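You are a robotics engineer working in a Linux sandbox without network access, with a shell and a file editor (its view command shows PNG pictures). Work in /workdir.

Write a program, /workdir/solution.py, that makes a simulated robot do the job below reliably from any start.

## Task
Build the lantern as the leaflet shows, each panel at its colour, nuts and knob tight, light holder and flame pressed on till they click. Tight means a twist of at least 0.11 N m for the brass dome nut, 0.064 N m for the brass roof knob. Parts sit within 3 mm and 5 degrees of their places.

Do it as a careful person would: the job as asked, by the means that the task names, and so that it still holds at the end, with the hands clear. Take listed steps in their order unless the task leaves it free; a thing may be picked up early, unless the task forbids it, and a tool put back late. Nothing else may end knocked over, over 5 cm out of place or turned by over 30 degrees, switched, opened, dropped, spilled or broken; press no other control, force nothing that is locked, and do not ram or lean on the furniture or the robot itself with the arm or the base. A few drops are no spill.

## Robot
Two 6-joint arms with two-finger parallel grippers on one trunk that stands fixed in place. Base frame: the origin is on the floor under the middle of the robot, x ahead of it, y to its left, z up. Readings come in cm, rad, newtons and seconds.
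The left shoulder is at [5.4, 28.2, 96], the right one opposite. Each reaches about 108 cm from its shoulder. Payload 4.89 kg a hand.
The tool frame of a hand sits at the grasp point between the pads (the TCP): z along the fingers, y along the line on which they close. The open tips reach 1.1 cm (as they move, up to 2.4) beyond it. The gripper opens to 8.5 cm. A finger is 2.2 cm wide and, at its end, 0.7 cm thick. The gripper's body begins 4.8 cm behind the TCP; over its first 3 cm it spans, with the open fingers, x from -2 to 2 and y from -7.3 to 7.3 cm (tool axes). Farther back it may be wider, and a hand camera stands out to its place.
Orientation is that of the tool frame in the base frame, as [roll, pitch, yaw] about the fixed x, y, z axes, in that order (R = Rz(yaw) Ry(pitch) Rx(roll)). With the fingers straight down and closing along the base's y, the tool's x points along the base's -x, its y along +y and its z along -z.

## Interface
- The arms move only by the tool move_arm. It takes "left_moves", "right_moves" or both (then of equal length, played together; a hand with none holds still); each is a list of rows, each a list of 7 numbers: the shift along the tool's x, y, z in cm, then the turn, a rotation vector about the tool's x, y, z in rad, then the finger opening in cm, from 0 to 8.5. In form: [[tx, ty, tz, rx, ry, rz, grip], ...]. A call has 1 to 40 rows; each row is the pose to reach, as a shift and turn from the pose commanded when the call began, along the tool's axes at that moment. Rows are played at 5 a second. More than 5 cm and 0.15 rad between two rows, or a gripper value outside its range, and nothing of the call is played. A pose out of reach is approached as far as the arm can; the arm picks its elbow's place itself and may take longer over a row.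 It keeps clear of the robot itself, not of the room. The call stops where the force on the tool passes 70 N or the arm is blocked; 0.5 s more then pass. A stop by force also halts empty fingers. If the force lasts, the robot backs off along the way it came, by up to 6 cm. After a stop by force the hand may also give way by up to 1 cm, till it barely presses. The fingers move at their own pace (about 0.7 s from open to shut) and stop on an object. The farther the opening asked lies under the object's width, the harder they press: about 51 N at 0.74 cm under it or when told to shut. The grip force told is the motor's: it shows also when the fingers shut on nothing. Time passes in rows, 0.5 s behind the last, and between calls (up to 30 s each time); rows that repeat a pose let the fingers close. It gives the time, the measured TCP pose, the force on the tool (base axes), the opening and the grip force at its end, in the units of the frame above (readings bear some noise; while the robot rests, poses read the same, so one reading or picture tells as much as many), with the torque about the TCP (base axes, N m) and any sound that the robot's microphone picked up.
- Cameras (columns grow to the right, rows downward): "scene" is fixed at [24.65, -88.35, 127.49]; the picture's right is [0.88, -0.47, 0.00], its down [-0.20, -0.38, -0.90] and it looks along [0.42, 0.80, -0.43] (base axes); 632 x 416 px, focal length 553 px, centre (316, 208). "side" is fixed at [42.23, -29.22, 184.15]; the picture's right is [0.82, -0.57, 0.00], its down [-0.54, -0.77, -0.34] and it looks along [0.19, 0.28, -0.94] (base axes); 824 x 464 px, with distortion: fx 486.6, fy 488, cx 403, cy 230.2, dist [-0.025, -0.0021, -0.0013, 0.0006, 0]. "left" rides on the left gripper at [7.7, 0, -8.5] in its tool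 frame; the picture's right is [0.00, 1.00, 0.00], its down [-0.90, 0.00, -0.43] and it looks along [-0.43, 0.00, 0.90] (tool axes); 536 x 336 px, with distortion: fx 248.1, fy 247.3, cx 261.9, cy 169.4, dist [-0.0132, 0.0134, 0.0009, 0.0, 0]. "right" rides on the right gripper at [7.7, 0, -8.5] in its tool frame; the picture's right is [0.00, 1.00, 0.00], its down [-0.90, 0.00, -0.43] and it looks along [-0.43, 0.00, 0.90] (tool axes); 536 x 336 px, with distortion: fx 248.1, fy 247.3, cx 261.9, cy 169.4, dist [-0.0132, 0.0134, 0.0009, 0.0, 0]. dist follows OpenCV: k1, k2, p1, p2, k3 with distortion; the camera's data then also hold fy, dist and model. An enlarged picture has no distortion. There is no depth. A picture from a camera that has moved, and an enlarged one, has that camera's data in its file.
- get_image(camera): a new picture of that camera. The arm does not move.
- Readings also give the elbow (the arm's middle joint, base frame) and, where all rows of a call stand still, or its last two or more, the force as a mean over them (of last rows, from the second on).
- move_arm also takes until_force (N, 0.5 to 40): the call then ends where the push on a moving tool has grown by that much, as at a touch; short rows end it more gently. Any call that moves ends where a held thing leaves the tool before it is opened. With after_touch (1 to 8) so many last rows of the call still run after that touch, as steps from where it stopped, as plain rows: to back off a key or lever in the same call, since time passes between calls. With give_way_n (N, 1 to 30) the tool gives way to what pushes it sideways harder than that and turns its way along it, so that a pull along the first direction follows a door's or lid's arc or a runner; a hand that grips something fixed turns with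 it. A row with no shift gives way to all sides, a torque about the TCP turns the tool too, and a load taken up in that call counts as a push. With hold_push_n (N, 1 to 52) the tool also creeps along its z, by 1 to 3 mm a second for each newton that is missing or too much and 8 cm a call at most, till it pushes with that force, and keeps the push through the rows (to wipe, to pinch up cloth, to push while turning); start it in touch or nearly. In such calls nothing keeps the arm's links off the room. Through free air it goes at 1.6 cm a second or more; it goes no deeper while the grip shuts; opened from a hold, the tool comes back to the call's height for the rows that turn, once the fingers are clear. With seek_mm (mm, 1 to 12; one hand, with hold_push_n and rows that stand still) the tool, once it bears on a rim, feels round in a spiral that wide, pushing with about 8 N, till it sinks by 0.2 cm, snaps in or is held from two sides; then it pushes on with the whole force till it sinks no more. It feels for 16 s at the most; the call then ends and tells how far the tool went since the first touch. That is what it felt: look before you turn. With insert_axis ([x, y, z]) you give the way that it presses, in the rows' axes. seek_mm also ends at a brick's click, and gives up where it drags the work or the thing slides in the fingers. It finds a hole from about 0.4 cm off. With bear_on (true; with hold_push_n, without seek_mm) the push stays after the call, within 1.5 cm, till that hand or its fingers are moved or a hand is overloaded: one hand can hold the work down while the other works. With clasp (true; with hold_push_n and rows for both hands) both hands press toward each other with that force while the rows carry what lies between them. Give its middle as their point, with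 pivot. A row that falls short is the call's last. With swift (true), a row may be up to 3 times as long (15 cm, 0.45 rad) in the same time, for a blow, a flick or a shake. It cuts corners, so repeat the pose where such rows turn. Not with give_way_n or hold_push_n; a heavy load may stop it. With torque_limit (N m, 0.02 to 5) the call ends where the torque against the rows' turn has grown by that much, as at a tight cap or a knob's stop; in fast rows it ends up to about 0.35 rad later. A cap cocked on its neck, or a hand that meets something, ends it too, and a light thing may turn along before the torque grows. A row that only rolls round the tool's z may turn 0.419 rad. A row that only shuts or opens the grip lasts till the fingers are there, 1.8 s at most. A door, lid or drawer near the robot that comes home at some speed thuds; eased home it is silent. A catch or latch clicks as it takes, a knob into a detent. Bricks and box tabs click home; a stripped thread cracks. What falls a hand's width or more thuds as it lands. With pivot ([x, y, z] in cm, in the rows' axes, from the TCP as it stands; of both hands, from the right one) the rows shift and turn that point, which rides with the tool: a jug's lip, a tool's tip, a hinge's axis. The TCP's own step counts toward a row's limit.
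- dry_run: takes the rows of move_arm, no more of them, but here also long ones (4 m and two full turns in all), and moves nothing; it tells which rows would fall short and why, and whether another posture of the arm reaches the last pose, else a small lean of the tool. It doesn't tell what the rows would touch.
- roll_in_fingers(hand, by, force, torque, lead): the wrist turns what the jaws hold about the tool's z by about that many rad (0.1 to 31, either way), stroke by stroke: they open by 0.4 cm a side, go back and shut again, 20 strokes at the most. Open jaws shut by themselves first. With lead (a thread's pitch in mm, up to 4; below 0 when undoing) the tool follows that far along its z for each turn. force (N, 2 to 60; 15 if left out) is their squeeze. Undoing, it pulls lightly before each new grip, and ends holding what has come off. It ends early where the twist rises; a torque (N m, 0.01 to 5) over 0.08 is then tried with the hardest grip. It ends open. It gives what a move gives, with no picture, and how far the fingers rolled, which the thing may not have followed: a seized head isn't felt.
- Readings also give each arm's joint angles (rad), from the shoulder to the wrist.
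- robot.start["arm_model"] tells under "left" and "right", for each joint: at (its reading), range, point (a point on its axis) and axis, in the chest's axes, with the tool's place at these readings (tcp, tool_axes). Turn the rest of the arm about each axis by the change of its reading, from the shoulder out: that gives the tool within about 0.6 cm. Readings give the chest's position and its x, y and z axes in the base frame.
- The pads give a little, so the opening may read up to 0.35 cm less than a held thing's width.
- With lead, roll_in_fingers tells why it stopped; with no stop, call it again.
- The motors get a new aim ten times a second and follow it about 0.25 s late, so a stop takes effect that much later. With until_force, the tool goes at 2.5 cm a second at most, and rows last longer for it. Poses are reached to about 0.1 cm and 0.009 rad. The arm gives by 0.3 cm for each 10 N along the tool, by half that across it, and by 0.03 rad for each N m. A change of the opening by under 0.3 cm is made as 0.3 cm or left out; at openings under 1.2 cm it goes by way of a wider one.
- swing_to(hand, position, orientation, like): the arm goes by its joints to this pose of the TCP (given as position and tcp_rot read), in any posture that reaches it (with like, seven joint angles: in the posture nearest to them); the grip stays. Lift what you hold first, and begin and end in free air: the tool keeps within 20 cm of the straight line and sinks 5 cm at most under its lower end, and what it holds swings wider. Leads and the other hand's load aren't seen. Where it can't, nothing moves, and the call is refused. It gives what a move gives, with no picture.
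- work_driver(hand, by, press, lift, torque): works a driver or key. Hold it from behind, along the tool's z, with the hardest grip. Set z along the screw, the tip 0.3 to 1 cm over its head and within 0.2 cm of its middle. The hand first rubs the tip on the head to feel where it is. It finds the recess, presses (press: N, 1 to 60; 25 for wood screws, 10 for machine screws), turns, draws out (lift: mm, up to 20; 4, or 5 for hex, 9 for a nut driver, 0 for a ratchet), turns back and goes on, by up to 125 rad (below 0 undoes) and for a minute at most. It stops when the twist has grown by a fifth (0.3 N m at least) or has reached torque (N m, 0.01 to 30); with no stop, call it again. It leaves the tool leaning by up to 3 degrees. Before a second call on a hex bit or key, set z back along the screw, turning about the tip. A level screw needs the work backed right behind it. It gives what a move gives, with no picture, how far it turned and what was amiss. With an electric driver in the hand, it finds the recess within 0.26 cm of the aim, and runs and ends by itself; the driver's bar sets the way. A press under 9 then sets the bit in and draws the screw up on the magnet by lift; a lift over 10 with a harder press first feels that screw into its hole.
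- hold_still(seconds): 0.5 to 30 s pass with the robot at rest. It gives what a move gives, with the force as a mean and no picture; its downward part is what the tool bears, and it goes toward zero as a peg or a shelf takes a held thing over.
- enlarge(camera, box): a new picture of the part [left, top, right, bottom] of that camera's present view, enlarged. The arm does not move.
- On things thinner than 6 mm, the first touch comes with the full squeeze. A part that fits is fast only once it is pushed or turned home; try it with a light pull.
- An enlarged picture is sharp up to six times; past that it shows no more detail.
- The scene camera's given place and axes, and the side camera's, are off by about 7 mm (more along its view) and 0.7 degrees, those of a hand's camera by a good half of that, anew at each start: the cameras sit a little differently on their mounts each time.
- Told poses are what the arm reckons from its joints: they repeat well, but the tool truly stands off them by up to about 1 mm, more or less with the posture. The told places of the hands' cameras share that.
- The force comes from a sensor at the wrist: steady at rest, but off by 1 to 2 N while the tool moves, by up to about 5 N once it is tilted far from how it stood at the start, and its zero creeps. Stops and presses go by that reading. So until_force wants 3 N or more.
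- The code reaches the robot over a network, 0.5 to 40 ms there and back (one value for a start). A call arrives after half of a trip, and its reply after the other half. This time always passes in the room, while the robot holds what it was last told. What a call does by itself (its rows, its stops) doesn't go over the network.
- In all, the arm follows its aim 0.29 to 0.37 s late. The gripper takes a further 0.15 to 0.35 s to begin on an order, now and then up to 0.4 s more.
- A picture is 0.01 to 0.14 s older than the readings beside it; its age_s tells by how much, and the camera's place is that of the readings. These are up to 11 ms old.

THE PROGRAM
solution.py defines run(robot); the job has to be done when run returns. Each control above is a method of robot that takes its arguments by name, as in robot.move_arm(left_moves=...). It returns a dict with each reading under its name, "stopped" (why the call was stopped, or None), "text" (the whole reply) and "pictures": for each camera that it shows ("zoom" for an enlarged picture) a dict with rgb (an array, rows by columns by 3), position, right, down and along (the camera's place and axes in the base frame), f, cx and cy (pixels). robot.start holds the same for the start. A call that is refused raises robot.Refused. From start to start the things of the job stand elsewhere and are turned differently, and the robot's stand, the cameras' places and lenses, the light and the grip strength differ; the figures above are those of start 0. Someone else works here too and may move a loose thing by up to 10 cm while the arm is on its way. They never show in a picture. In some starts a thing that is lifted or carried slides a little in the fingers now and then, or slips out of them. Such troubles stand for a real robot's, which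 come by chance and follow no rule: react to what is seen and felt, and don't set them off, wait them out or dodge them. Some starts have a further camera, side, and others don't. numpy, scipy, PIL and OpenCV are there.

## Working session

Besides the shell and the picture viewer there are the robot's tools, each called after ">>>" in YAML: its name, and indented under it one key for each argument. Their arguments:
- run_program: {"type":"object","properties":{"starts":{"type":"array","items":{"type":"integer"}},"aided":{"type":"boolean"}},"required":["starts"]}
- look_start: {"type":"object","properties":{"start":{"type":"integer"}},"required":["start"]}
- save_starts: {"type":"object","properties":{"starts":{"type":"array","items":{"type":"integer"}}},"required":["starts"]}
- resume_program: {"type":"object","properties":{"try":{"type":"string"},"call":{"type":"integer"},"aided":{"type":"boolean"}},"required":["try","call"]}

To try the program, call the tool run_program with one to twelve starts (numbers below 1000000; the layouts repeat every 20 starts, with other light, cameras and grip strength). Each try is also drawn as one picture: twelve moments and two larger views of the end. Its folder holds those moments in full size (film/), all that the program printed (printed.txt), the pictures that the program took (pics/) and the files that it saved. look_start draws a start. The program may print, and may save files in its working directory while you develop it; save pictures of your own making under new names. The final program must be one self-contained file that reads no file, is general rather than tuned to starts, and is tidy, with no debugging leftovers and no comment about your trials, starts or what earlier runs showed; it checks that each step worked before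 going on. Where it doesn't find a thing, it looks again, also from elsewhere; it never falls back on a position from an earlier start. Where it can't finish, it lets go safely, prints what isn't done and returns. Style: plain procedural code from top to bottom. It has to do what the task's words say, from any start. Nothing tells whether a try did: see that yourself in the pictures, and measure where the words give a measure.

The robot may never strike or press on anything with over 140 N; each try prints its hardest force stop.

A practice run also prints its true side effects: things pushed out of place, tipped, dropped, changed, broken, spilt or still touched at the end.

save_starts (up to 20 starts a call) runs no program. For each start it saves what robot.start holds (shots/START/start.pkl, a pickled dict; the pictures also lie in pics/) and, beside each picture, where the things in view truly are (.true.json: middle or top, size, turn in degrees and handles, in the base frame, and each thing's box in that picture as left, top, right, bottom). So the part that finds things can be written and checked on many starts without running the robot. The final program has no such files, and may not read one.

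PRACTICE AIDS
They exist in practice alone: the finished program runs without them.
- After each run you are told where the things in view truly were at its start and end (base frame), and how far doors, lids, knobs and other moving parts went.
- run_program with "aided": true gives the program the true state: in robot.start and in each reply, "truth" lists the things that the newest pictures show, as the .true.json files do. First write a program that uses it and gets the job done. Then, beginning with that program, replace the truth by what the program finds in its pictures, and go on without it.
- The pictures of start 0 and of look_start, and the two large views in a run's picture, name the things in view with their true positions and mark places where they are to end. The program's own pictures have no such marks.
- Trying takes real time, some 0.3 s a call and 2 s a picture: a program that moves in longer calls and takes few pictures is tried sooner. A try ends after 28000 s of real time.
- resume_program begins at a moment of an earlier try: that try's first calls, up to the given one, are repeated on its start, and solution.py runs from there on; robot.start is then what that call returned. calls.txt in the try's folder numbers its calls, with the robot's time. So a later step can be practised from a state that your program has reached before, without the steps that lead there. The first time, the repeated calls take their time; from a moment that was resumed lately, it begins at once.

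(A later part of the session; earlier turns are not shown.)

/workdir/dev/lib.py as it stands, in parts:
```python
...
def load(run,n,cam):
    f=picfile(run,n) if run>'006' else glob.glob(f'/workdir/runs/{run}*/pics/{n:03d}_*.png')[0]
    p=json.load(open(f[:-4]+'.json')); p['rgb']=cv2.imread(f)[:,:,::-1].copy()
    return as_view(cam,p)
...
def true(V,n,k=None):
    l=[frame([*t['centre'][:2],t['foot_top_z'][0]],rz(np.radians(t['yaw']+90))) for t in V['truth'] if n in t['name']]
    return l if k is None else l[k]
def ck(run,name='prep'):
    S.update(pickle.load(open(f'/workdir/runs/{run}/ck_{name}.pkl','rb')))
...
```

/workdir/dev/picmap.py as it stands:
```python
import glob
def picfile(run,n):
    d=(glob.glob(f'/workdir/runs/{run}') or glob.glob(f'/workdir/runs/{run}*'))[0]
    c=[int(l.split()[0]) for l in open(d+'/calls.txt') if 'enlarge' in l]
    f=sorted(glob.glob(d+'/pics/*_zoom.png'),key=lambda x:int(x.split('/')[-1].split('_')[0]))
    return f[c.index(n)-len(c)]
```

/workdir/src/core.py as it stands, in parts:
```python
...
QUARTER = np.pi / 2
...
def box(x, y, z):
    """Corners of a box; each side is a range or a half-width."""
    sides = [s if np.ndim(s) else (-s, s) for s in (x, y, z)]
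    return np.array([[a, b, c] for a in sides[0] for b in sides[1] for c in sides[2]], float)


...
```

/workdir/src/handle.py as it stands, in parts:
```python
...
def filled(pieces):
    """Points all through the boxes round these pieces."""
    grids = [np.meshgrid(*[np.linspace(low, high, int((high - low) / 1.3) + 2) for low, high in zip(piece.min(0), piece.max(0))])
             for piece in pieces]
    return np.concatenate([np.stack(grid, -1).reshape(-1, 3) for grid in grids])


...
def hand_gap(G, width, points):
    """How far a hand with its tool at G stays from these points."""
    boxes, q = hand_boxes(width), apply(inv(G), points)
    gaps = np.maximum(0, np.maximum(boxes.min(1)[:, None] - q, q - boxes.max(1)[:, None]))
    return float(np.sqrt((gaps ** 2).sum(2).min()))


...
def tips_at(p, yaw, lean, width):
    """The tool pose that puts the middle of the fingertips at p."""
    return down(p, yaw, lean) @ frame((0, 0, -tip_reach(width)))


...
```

```bash
cd /workdir && ls runs | sed 's/_start.*//' | sort | uniq -c | tr '\n' ' '; echo; cat drops.py | head -40; python3 drops.py 016 017 018 019 | cut -c1-170 | head -70
```

```text
      1 002       1 003       1 004       1 005       6 006       1 007       1 008       1 009       1 010       3 011       1 012       6 013      10 014       8 015       3 016       3 017      10 018      12 019 
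import sys,re,glob
for d in sorted(sum([glob.glob('runs/%s*'%a) for a in sys.argv[1:]],[])):
    L=open(d+'/log.txt').read().split('\n'); last=-9; grip=None; base=None
    for i,l in enumerate(L):
        m=re.search(r'meas #\d+ (base|top) n2 sh \S+ \[\s*(\S+)\s+(\S+)',l)
        if m: base=(float(m[2]),float(m[3]))
        if ' grip ' in l: grip=l
        m=re.search(r'!! (\w+) the (\w+) slipped',l)
        if m and int(l.split()[0])>last+3:
            last=int(l.split()[0]); k=m[2]
            mv=[x for x in L[i-4:i] if 'move' in x and 'left the tool' in x or 'INJ' in x]
            at=re.search(r'\[(.*?)\]',mv[-1].split('}')[-1])[1] if mv else '?'
            nx=[]
            for x in L[i:]:
                if 'CHECKPOINT' in x or 'GAVE' in x or (' take ' in x and '!!' not in x): break
                if 'examined '+k in x: nx.append(x)
            nx=[x for x in nx if float(re.search(r' q (\S+)',x)[1])>.75]
            print(d[5:],last,m[1],k,'base',base and '%.0f,%.0f'%base,'at',at,'->',re.sub(r'.*examined \w+ ','',nx[-1]) if nx else None)
018_start1 770 hover pink base 81,-17 at  81.73  -2.57 102.95 -> q 1.53 [82.26  0.33 73.95] yaw -97.7 tilt 75.5
018_start1 923 put_panel pink base 81,-17 at 72.12 13.45 98.58 -> q 0.96 [ 76.12 -99.03  74.56] yaw -179.8 tilt 0.0
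018_start1 1740 hand_over yellow base 81,-17 at 79.71  0.89 99.69 -> q 1.80 [84.3  -0.17 75.24] yaw 90.4 tilt 82.5
018_start14 1037 hover yellow base 81,-22 at  76.05 -20.97  99.27 -> q 1.49 [ 76.15 -20.92  76.99] yaw -5.8 tilt 0.0
018_start8 600 hover post base 76,-5 at  72.44   1.38 102.93 -> q 1.72 [70.13  4.51 74.17] yaw 107.3 tilt 0.0
019_start20 893 hover nut base 74,-12 at  62.44 -38.25  96.39 -> q 1.43 [ 65.36 -47.01  75.48] yaw 31.8 tilt 86.0
019_start20 1120 take nut base 74,-12 at  60.53 -21.17  77.64 -> q 1.49 [ 62.52 -24.15  74.77] yaw 65.4 tilt 82.1
019_start20 1253 take roof base 74,-12 at  80.92 -48.34  83.04 -> q 1.58 [ 81.   -48.18  74.69] yaw -1.5 tilt 0.0
019_start21 696 hand_over blue base 81,-17 at 82.31  5.33 99.6  -> q 1.54 [82.11  9.84 74.58] yaw 94.3 tilt 81.8
019_start22 688 hover frame base 76,-16 at  75.64 -36.68  93.16 -> q 1.59 [ 80.93 -36.29  75.75] yaw 4.6 tilt 0.0
019_start22 2153 take knob base 76,-16 at  73.58 -54.97  79.75 -> q 1.54 [ 76.17 -53.78  75.76] yaw -153.6 tilt 82.9
019_start24 290 hover post base 72,-17 at  71.49  -9.71 102.76 -> q 1.80 [85.22 -1.55 75.41] yaw 111.8 tilt 90.0
019_start24 319 free_place post base 72,-17 at 82.72 -2.48 89.83 -> q 1.82 [87.16 -2.84 75.35] yaw 114.2 tilt 89.9
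019_start24 356 bring post base 72,-17 at  58.44 -72.48  95.2  -> q 1.61 [ 61.64 -70.31  75.26] yaw 94.9 tilt 89.2
019_start24 1071 hover nut base 72,-17 at  61.24 -49.67  91.15 -> q 1.62 [ 68.1  -53.66  75.32] yaw -173.5 tilt 87.0
019_start26 1614 back_off nut base 80,-13 at  67.92 -43.89  96.13 -> q 1.42 [ 68.01 -43.73  74.67] yaw -3.9 tilt 10.5
019_start26 1725 hover nut base 80,-13 at  69.79 -33.93  92.63 -> q 1.44 [ 67.82 -34.55  75.38] yaw 42.2 tilt 84.4
019_start27 62 bring holder base 80,-16 at  79.89 -15.53  87.87 -> None
019_start27 1128 free_place nut base 80,-15 at  78.01 -25.04  91.22 -> q 1.44 [ 77.18 -25.74  74.89] yaw 37.1 tilt 86.3
019_start27 1644 bring nut base 80,-15 at  70.74 -68.55  80.02 -> q 1.54 [ 79.69 -66.3   74.82] yaw 100.4 tilt 85.8
019_start27 2272 bring knob base 80,-15 at  66.31 -62.82  82.81 -> q 1.50 [ 66.45 -73.48  75.43] yaw 146.3 tilt 94.5
019_start28 206 check_hold flame base 76,-5 at ? -> q 1.67 [ 67.34 -50.18  74.42] yaw -54.1 tilt 82.2
019_start31 891 hover blue base 72,-9 at  70.28   1.47 103.27 -> q 1.25 [ 50.14 -93.78  79.78] yaw 179.8 tilt 89.6
019_start31 1195 hover nut base 72,-9 at  57.07 -31.78  93.34 -> q 1.60 [ 56.17 -30.77  75.53] yaw -75.4 tilt 88.7
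019_start31 1229 free_place nut base 72,-9 at  57.81 -31.14  89.83 -> q 1.57 [ 55.03 -31.02  75.33] yaw -104.0 tilt 87.7
019_start31 1381 free_place nut base 72,-9 at  64.21 -33.61  96.74 -> q 1.62 [ 67.4  -31.89  75.35] yaw -124.7 tilt 87.1
019_start31 1544 hover nut base 72,-9 at  63.65 -33.19  96.05 -> q 1.46 [ 63.16 -35.81  74.78] yaw -2.6 tilt 11.7
```

```bash
cd /workdir && python3 lg.py 019_start21 696 860 'examined|grip|straddle|hold_push|!!|take' | cut -c1-200 | head -30; grep -n "hold_push" runs/019_start21/res.txt | awk -F: '$2+0>700' | head -4 | cut -c1-170; cat dev/t_reach.py | head -20; python3 - <<'E'
import json,glob
for s in range(20):
    T=json.load(open(glob.glob(f'/workdir/shots/{s}/pics/*scene.true.json')[0]))
    T=T if isinstance(T,list) else T.get('things',T)
    b=[t for t in T if 'base' in t['name']]; p=[t for t in T if 'panel' in t['name'] and 'rack' not in t['name']]
    print(s,b and (b[0]['centre'][:2],b[0]['yaw']),[(t['name'][:1],t['centre'][:2],t['yaw']) for t in p][:4:3])
E
```

```text
 696 1203.1 !! hand_over the blue slipped out of the fingers
 696 1203.1 !! put_panel the blue slipped out of the fingers
 723 1259.5 examined blue q 1.54 [82.11 9.84 74.58] yaw 94.3 tilt 81.8
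 723 1259.5 take blue
 723 1259.5 grip left [76.98 12.96 76.34] z [0.21 0.23 -0.95] x [-0.74 0.68 0.] w 8.6 8.5
 729 1270.8 !! take something is in the way of the fingers at the blue
 729 1270.8 !! put_panel something is in the way of the fingers at the blue
 753 1320.6 examined blue q 1.56 [82.21 9.82 74.85] yaw 130.8 tilt 81.9
 753 1320.6 take blue
 753 1320.6 grip left [77.11 12.96 76.22] z [0.19 0.21 -0.96] x [0.75 -0.66 0.] w 8.6 8.5
 764 1339.9 straddle left blue
 766 1349.1 move l {'hold_push_n': np.float64(7.6)} [78.64 14.66 77.25] F [0. -3. 9.1] w 8.67 | 
 768 1352.5 meeting [81.67 -3.91 95.83] takes [0. 0.3 -0.96] gives [0.01 -0.91 -0.43] tips [0. 0. 7.91] views 1
 785 1402.3 !! hand_over the blue panel is not in the left hand as it should be
 785 1402.3 !! put_panel the blue panel is not in the left hand as it should be
 798 1427.0 meeting [83.47 -4.24 96.88] takes [0. 0.3 -0.96] gives [0.01 -0.91 -0.43] tips [0. 1.8 9.01] views 1
 812 1460.1 !! hand_over the fingers did not close on the blue
 812 1460.1 !! put_panel the fingers did not close on the blue
 823 1478.2 meeting [80.11 -6.44 95.66] takes [0. 0.56 -0.83] gives [0.5 -0.77 -0.39] tips [0. -1.8 9.01] views 1
 834 1503.1 !! hand_over the blue panel is not in the left hand as it should be
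 834 1503.1 !! put_panel the blue panel is not in the left hand as it should be
 846 1521.8 meeting [81.67 -6.15 96.83] takes [0. 0.56 -0.83] gives [0.5 -0.77 -0.39] tips [0. 0. 9.81] views 1
 857 1546.3 !! hand_over the blue panel is not in the left hand as it should be
 857 1546.3 !! put_panel the blue panel is not in the left hand as it should be
575: 766 l n34 move [ 1.18  1.33 -1.16] err mm [ 0.65 -0.65 13.39] rot mrad [ 7. -8.  2.] F [ 0.  -3.   9.1] w 8.67 4N {'hold_push_n': np.float64(7.6)}
import os; os.environ['PARTS']='core motion vision parts detect handle steps'
exec(open('/workdir/dev/lib.py').read())
ck('019_start20')
for d in sorted(glob.glob('/workdir/shots/*'),key=lambda x:int(x.split('/')[-1]))[:20]:
    st=pickle.load(open(d+'/start.pkl','rb'))
    for h in OTHER: S['shoulder',h]=vec(*st['chest position'])+st['arm_model'][h]['point'][0]
    tr={}
    for f in glob.glob(d+'/**/*.true.json',recursive=True):
        j=json.load(open(f)); 
        for t in (j if isinstance(j,list) else j.get('things',[])): tr[t['name'],round(t['centre'][0]),round(t['centre'][1])]=t
    b=[t for t in tr.values() if 'base' in t['name']][0]; B=frame([*b['centre'][:2],74],rz(np.radians(b['yaw']+90)))
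    P={c:[t for t in tr.values() if c in t['name']][0] for c in SIDES}
    def slack(B,z): return [posture('left',down(apply(B,5*level(a))+z*UP))[0] for a in (SIDES[c] for c in('green','pink','yellow','blue'))]
    z=1.8+12+.4+7.9-2.36+1.0
    way=next((w for w in np.arange(0,25,.5) if min(slack(frame(w*unit((S['shoulder','left']-B[:3,3])*(1,1,0)))@B,z))>.6),99)
    tops=[down(apply(B,c)+(ROD_TOP+13.5)*UP) for c in CORNERS]
    wr=next((w for w in np.arange(0,9,.5) if all(posture('right',frame((-w,0,0))@T)[0]>.7 for T in tops)),9)
    print(d.split('/')[-1],np.round(B[:2,3]),'left slack',np.round(slack(B,z),1),'move',way,'now',wr,'| pick',np.round([posture('left',down(vec(*P[c]['centre'][:2],74.6+5.5+2)))[0] for c in('green','pink','yellow','blue')],1))
0 ([74.2, -12.2], -93.0) [('y', [75.8, 30.4], -84.0), ('p', [69.0, 29.7], -84.0)]
1 ([86.2, -17.1], -100.0) [('y', [87.8, 21.5], -90.0), ('p', [81.0, 21.5], -90.0)]
2 ([76.2, -16.1], -88.0) [('y', [77.6, 23.9], -96.0), ('p', [70.9, 24.6], -96.0)]
3 ([70.8, -22.2], -75.0) [('y', [73.7, 17.6], -94.0), ('p', [66.9, 18.2], -94.0)]
4 ([71.9, -16.5], -93.0) [('y', [73.5, 23.8], -89.0), ('p', [66.7, 23.7], -89.0)]
5 ([75.3, -20.9], -86.0) [('y', [75.4, 17.8], -89.0), ('p', [68.6, 17.6], -89.0)]
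6 ([81.0, -12.5], -90.0) [('y', [81.1, 28.6], -90.0), ('p', [74.3, 28.6], -90.0)]
7 ([79.8, -15.6], -86.0) [('y', [83.9, 24.5], -92.0), ('p', [77.1, 24.6], -92.0)]
8 ([82.6, -5.0], -90.0) [('y', [80.1, 35.1], -90.0), ('p', [73.3, 35.2], -90.0)]
9 ([75.9, -3.2], -79.0) [('y', [78.7, 37.8], -89.0), ('p', [71.9, 37.7], -89.0)]
10 ([69.9, -3.2], -91.0) [('y', [72.5, 39.0], -88.0), ('p', [65.7, 38.8], -88.0)]
11 ([72.0, -8.7], -89.0) [('y', [71.1, 33.4], -90.0), ('p', [64.3, 33.4], -90.0)]
12 ([76.8, -16.4], -94.0) [('y', [78.3, 23.1], -98.0), ('p', [71.6, 24.0], -98.0)]
13 ([71.8, -7.5], -97.0) [('y', [73.6, 34.8], -96.0), ('p', [66.8, 35.5], -96.0)]
14 ([80.9, -21.7], -97.0) [('y', [83.3, 20.4], -97.0), ('p', [76.6, 21.3], -97.0)]
15 ([75.0, -6.4], -86.0) [('y', [76.6, 34.7], -91.0), ('p', [69.8, 34.8], -91.0)]
16 ([81.9, -11.3], -92.0) [('y', [82.1, 30.2], -93.0), ('p', [75.3, 30.6], -93.0)]
17 ([79.9, -21.5], -93.0) [('y', [82.9, 19.3], -88.0), ('p', [76.1, 19.0], -88.0)]
18 ([75.6, -20.5], -89.0) [('y', [75.2, 19.9], -90.0), ('p', [68.4, 19.9], -90.0)]
19 ([86.4, -13.0], -93.0) [('y', [86.0, 30.2], -87.0), ('p', [79.2, 29.8], -87.0)]
```

```bash
cd /workdir && cat > dev/t_lean.py <<'E'
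import os; os.environ['PARTS']='core motion vision parts detect handle steps'
exec(open('/workdir/dev/lib.py').read())
ck('019_start20')
N=np.concatenate([filled([box(1.1,(3.9,6.1),(0,12)),box(.3,(4.7,5.3),(12,13.9))])*(1,s,1) for s in(1,-1)])
N=np.r_[N,N+(10,0,0),N-(10,0,0)]
for lam in (0,.3,.45,.6,.75,.9):
    for z in (7.9,8.4,8.9,9.4,9.9):
        print(lam,z,[ (y,)+tuple(round(hand_gap(tips_at((0,y,z),c*QUARTER,c*lam,.3),1.5,N),2) for c in (1,-1)) for y in (0,1,1.5,2,2.4)])
E
python3 dev/t_lean.py; python3 dev/t_reach.py
```

```text
0 7.9 [(0, 2.1, 2.1), (1, 1.1, 1.1), (1.5, 0.6, 0.6), (2, 0.1, 0.1), (2.4, 0.0, 0.0)]
0 8.4 [(0, 2.1, 2.1), (1, 1.1, 1.1), (1.5, 0.6, 0.6), (2, 0.1, 0.1), (2.4, 0.0, 0.0)]
0 8.9 [(0, 2.15, 2.15), (1, 1.2, 1.2), (1.5, 0.76, 0.76), (2, 0.48, 0.48), (2.4, 0.35, 0.35)]
0 9.4 [(0, 2.31, 2.31), (1, 1.47, 1.47), (1.5, 1.14, 1.14), (2, 0.75, 0.75), (2.4, 0.35, 0.35)]
0 9.9 [(0, 2.56, 2.56), (1, 1.75, 1.75), (1.5, 1.25, 1.25), (2, 0.75, 0.75), (2.4, 0.35, 0.35)]
0.3 7.9 [(0, 0.71, 0.71), (1, 1.67, 1.67), (1.5, 1.31, 1.31), (2, 0.81, 0.81), (2.4, 0.43, 0.43)]
0.3 8.4 [(0, 0.86, 0.86), (1, 1.82, 1.82), (1.5, 1.33, 1.33), (2, 0.85, 0.85), (2.4, 0.5, 0.5)]
0.3 8.9 [(0, 1.01, 1.01), (1, 1.83, 1.83), (1.5, 1.35, 1.35), (2, 0.87, 0.87), (2.4, 0.49, 0.49)]
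0.3 9.4 [(0, 1.16, 1.16), (1, 1.8, 1.8), (1.5, 1.3, 1.3), (2, 0.8, 0.8), (2.4, 0.41, 0.41)]
0.3 9.9 [(0, 1.37, 1.37), (1, 1.89, 1.89), (1.5, 1.41, 1.41), (2, 0.93, 0.93), (2.4, 0.55, 0.55)]
0.45 7.9 [(0, 0.0, 0.0), (1, 0.52, 0.52), (1.5, 0.97, 0.97), (2, 0.85, 0.85), (2.4, 0.45, 0.45)]
0.45 8.4 [(0, 0.15, 0.15), (1, 0.74, 0.74), (1.5, 1.19, 1.19), (2, 0.97, 0.97), (2.4, 0.65, 0.65)]
0.45 8.9 [(0, 0.36, 0.36), (1, 0.98, 0.98), (1.5, 1.37, 1.37), (2, 0.88, 0.88), (2.4, 0.51, 0.51)]
0.45 9.4 [(0, 0.58, 0.58), (1, 1.34, 1.34), (1.5, 1.38, 1.38), (2, 0.89, 0.89), (2.4, 0.53, 0.53)]
0.45 9.9 [(0, 0.8, 0.8), (1, 1.66, 1.66), (1.5, 1.42, 1.42), (2, 0.95, 0.95), (2.4, 0.59, 0.59)]
0.6 7.9 [(0, 0.0, 0.0), (1, 0.0, 0.0), (1.5, 0.0, 0.0), (2, 0.14, 0.14), (2.4, 0.47, 0.47)]
0.6 8.4 [(0, 0.0, 0.0), (1, 0.0, 0.0), (1.5, 0.01, 0.01), (2, 0.42, 0.42), (2.4, 0.75, 0.75)]
0.6 8.9 [(0, 0.0, 0.0), (1, 0.0, 0.0), (1.5, 0.29, 0.29), (2, 0.71, 0.71), (2.4, 0.54, 0.54)]
0.6 9.4 [(0, 0.0, 0.0), (1, 0.29, 0.29), (1.5, 0.58, 0.58), (2, 0.99, 0.99), (2.4, 0.68, 0.68)]
0.6 9.9 [(0, 0.23, 0.23), (1, 0.79, 0.79), (1.5, 0.93, 0.93), (2, 0.97, 0.97), (2.4, 0.6, 0.6)]
0.75 7.9 [(0, 0.0, 0.0), (1, 0.0, 0.0), (1.5, 0.0, 0.0), (2, 0.0, 0.0), (2.4, 0.0, 0.0)]
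0.75 8.4 [(0, 0.0, 0.0), (1, 0.0, 0.0), (1.5, 0.0, 0.0), (2, 0.0, 0.0), (2.4, 0.0, 0.0)]
0.75 8.9 [(0, 0.0, 0.0), (1, 0.0, 0.0), (1.5, 0.0, 0.0), (2, 0.0, 0.0), (2.4, 0.0, 0.0)]
0.75 9.4 [(0, 0.0, 0.0), (1, 0.0, 0.0), (1.5, 0.0, 0.0), (2, 0.0, 0.0), (2.4, 0.13, 0.13)]
0.75 9.9 [(0, 0.0, 0.0), (1, 0.0, 0.0), (1.5, 0.02, 0.02), (2, 0.18, 0.18), (2.4, 0.47, 0.47)]
0.9 7.9 [(0, 0.0, 0.0), (1, 0.0, 0.0), (1.5, 0.0, 0.0), (2, 0.0, 0.0), (2.4, 0.0, 0.0)]
0.9 8.4 [(0, 0.0, 0.0), (1, 0.0, 0.0), (1.5, 0.0, 0.0), (2, 0.0, 0.0), (2.4, 0.0, 0.0)]
0.9 8.9 [(0, 0.0, 0.0), (1, 0.0, 0.0), (1.5, 0.0, 0.0), (2, 0.0, 0.0), (2.4, 0.0, 0.0)]
0.9 9.4 [(0, 0.0, 0.0), (1, 0.0, 0.0), (1.5, 0.0, 0.0), (2, 0.0, 0.0), (2.4, 0.0, 0.0)]
0.9 9.9 [(0, 0.0, 0.0), (1, 0.0, 0.0), (1.5, 0.0, 0.0), (2, 0.0, 0.0), (2.4, 0.0, 0.0)]
0 [ 74. -12.] left slack [-0.7  4.9  6.1 -1.8] move 2.5 now 0.0 | pick [34.5 27.9 21.3 14.8]
1 [ 86. -17.] left slack [-12.2  -7.9  -5.6 -14.3] move 15.5 now 5.5 | pick [20.9 14.3  7.7  1.1]
2 [ 76. -16.] left slack [-5.   1.5  1.9 -5.4] move 6.5 now 0.0 | pick [31.7 24.9 18.2 11.5]
3 [ 71. -22.] left slack [-6.   2.4  0.6 -4.3] move 7.0 now 0.0 | pick [33.2 26.7 20.1 13.5]
4 [ 72. -16.] left slack [-1.8  4.2  5.  -2.6] move 3.5 now 0.0 | pick [35.2 28.7 22.2 15.6]
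5 [ 75. -21.] left slack [-7.6 -0.6 -0.8 -7.5] move 8.5 now 0.0 | pick [31.2 24.9 18.6 12.1]
6 [ 81. -12.] left slack [-6.1 -0.4  0.7 -7.2] move 8.5 now 2.0 | pick [29.2 22.5 15.8  9. ]
7 [ 80. -16.] left slack [-7.4 -0.9 -0.5 -7.8] move 9.0 now 0.0 | pick [25.6 18.9 12.2  5.5]
8 [83. -5.] left slack [-3.1  2.   3.6 -4.6] move 5.5 now 7.0 | pick [31.2 24.5 17.7 10.9]
9 [76. -3.] left slack [2.6 9.3 9.4 2.4] move 0.0 now 1.0 | pick [32.9 26.1 19.3 12.5]
10 [70. -3.] left slack [ 8.  13.4 14.7  6.8] move 0.0 now 0.0 | pick [39.2 32.4 25.6 18.7]
11 [72. -9.] left slack [2.9 8.9 9.7 2.2] move 0.0 now 0.0 | pick [39.9 33.2 26.5 19.7]
12 [ 77. -16.] left slack [-5.2  0.4  1.6 -6.3] move 7.5 now 0.0 | pick [30.9 24.1 17.3 10.5]
13 [72. -8.] left slack [ 4.3  9.1 11.   2.6] move 0.0 now 0.0 | pick [37.8 31.  24.1 17.4]
14 [ 81. -22.] left slack [-11.4  -6.1  -4.6 -12.8] move 14.0 now 0.0 | pick [25.3 18.5 11.8  5. ]
15 [75. -6.] left slack [1.9 7.9 8.7 1.2] move 0.0 now 0.0 | pick [34.7 27.9 21.1 14.3]
16 [ 82. -11.] left slack [-6.  -0.7  0.8 -7.3] move 8.5 now 3.5 | pick [28.7 21.9 15.1  8.3]
17 [ 80. -22.] left slack [-10.9  -4.9  -4.  -11.7] move 13.0 now 0.0 | pick [24.7 18.3 11.9  5.5]
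18 [ 76. -20.] left slack [-7.4 -0.7 -0.5 -7.6] move 8.5 now 0.0 | pick [32.3 25.9 19.5 12.9]
19 [ 86. -13.] left slack [-10.4  -5.3  -3.6 -12. ] move 13.0 now 7.0 | pick [24.6 17.9 11.2  4.5]
```

```bash
cd /workdir && cat dev/t_nut.py; ls dev; python3 - <<'E'
import json,glob
T=json.load(open(glob.glob(f'/workdir/shots/0/pics/*scene.true.json')[0]))
T=T if isinstance(T,list) else T.get('things',T)
for t in T: print(t['name'],t['centre'],t.get('size'),t['foot_top_z'])
E
```

```text
import os; os.environ['PARTS']='core motion vision parts detect handle steps'
exec(open('/workdir/dev/lib.py').read())
import re
# dataset of examine calls on small parts
D=[]
for d in sorted(glob.glob('/workdir/runs/019_start*')):
    run=os.path.basename(d); L=open(d+'/log.txt').read().split('\n'); calls=open(d+'/calls.txt').read().split('\n')
    for i,l in enumerate(L):
        m=re.match(r'\s*(\d+)\s+\S+\s+examined (nut|knob|flame) q (\S+) \[(.*?)\] yaw (\S+) tilt (\S+)',l)
        if m:
            n=int(m[1]); tr=[re.search(r'TRUE \[(.*?), (.*?)\] z(\S+) y(\S+) t(\S*)',x) for x in L[i-9:i] if x.split() and x.split()[0]==m[1]]
            tr=[t.groups() for t in tr if t]
            D.append((run,n,m[2],float(m[3]),[float(x) for x in m[4].split()],float(m[5]),float(m[6]),tr))
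pickle.dump(D,open('/tmp/small.pkl','wb')); print(len(D),sum(d[3]>.9 for d in D))
clear.py
d1.py
ed.py
g1.py
g2.py
g3.py
kin.py
lib.py
m1.py
m2.py
m3.py
picmap.py
t1.py
t2.py
t_cal.py
t_lean.py
t_n.py
t_nut.py
t_nut2.py
t_reach.py
wrap.py
x1.py
x2.py
x3.py
x4.py
lantern base [74.2, -12.2, 81.9] [14.0, 14.0, 15.7] [74.0, 89.7]
grooved corner post [64.6, 19.3, 80.6] [2.2, 2.2, 12.0] [74.6, 86.6]
yellow sun panel [75.8, 30.4, 80.5] [8.6, 0.3, 11.9] [74.6, 86.5]
grooved corner post [65.2, 12.3, 80.6] [2.2, 2.2, 12.0] [74.6, 86.6]
green leaf panel [62.2, 29.1, 80.5] [8.6, 0.3, 11.9] [74.6, 86.5]
grooved corner post [73.5, 20.1, 80.6] [2.2, 2.2, 12.0] [74.6, 86.6]
blue wave panel [82.5, 31.1, 80.5] [8.6, 0.3, 11.9] [74.6, 86.5]
grooved corner post [74.2, 13.2, 80.6] [2.2, 2.2, 12.0] [74.6, 86.6]
pink heart panel [69.0, 29.7, 80.5] [8.6, 0.3, 11.9] [74.6, 86.5]
battery tea light [69.5, -37.5, 76.1] [3.8, 3.8, 3.1] [74.6, 77.7]
lantern top frame [81.4, -33.8, 76.1] [14.0, 14.0, 1.0] [75.6, 76.6]
lantern roof [81.0, -48.3, 77.0] [7.4, 7.4, 4.9] [74.6, 79.5]
brass dome nut [61.2, -21.6, 74.9] [1.8, 1.7, 1.8] [73.6, 76.1]
brass dome nut [62.9, -33.3, 75.5] [1.8, 1.7, 1.8] [74.6, 76.4]
brass dome nut [62.7, -38.3, 75.5] [1.8, 1.7, 1.8] [74.6, 76.4]
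brass dome nut [67.7, -43.1, 75.5] [1.8, 1.7, 1.8] [74.6, 76.4]
```

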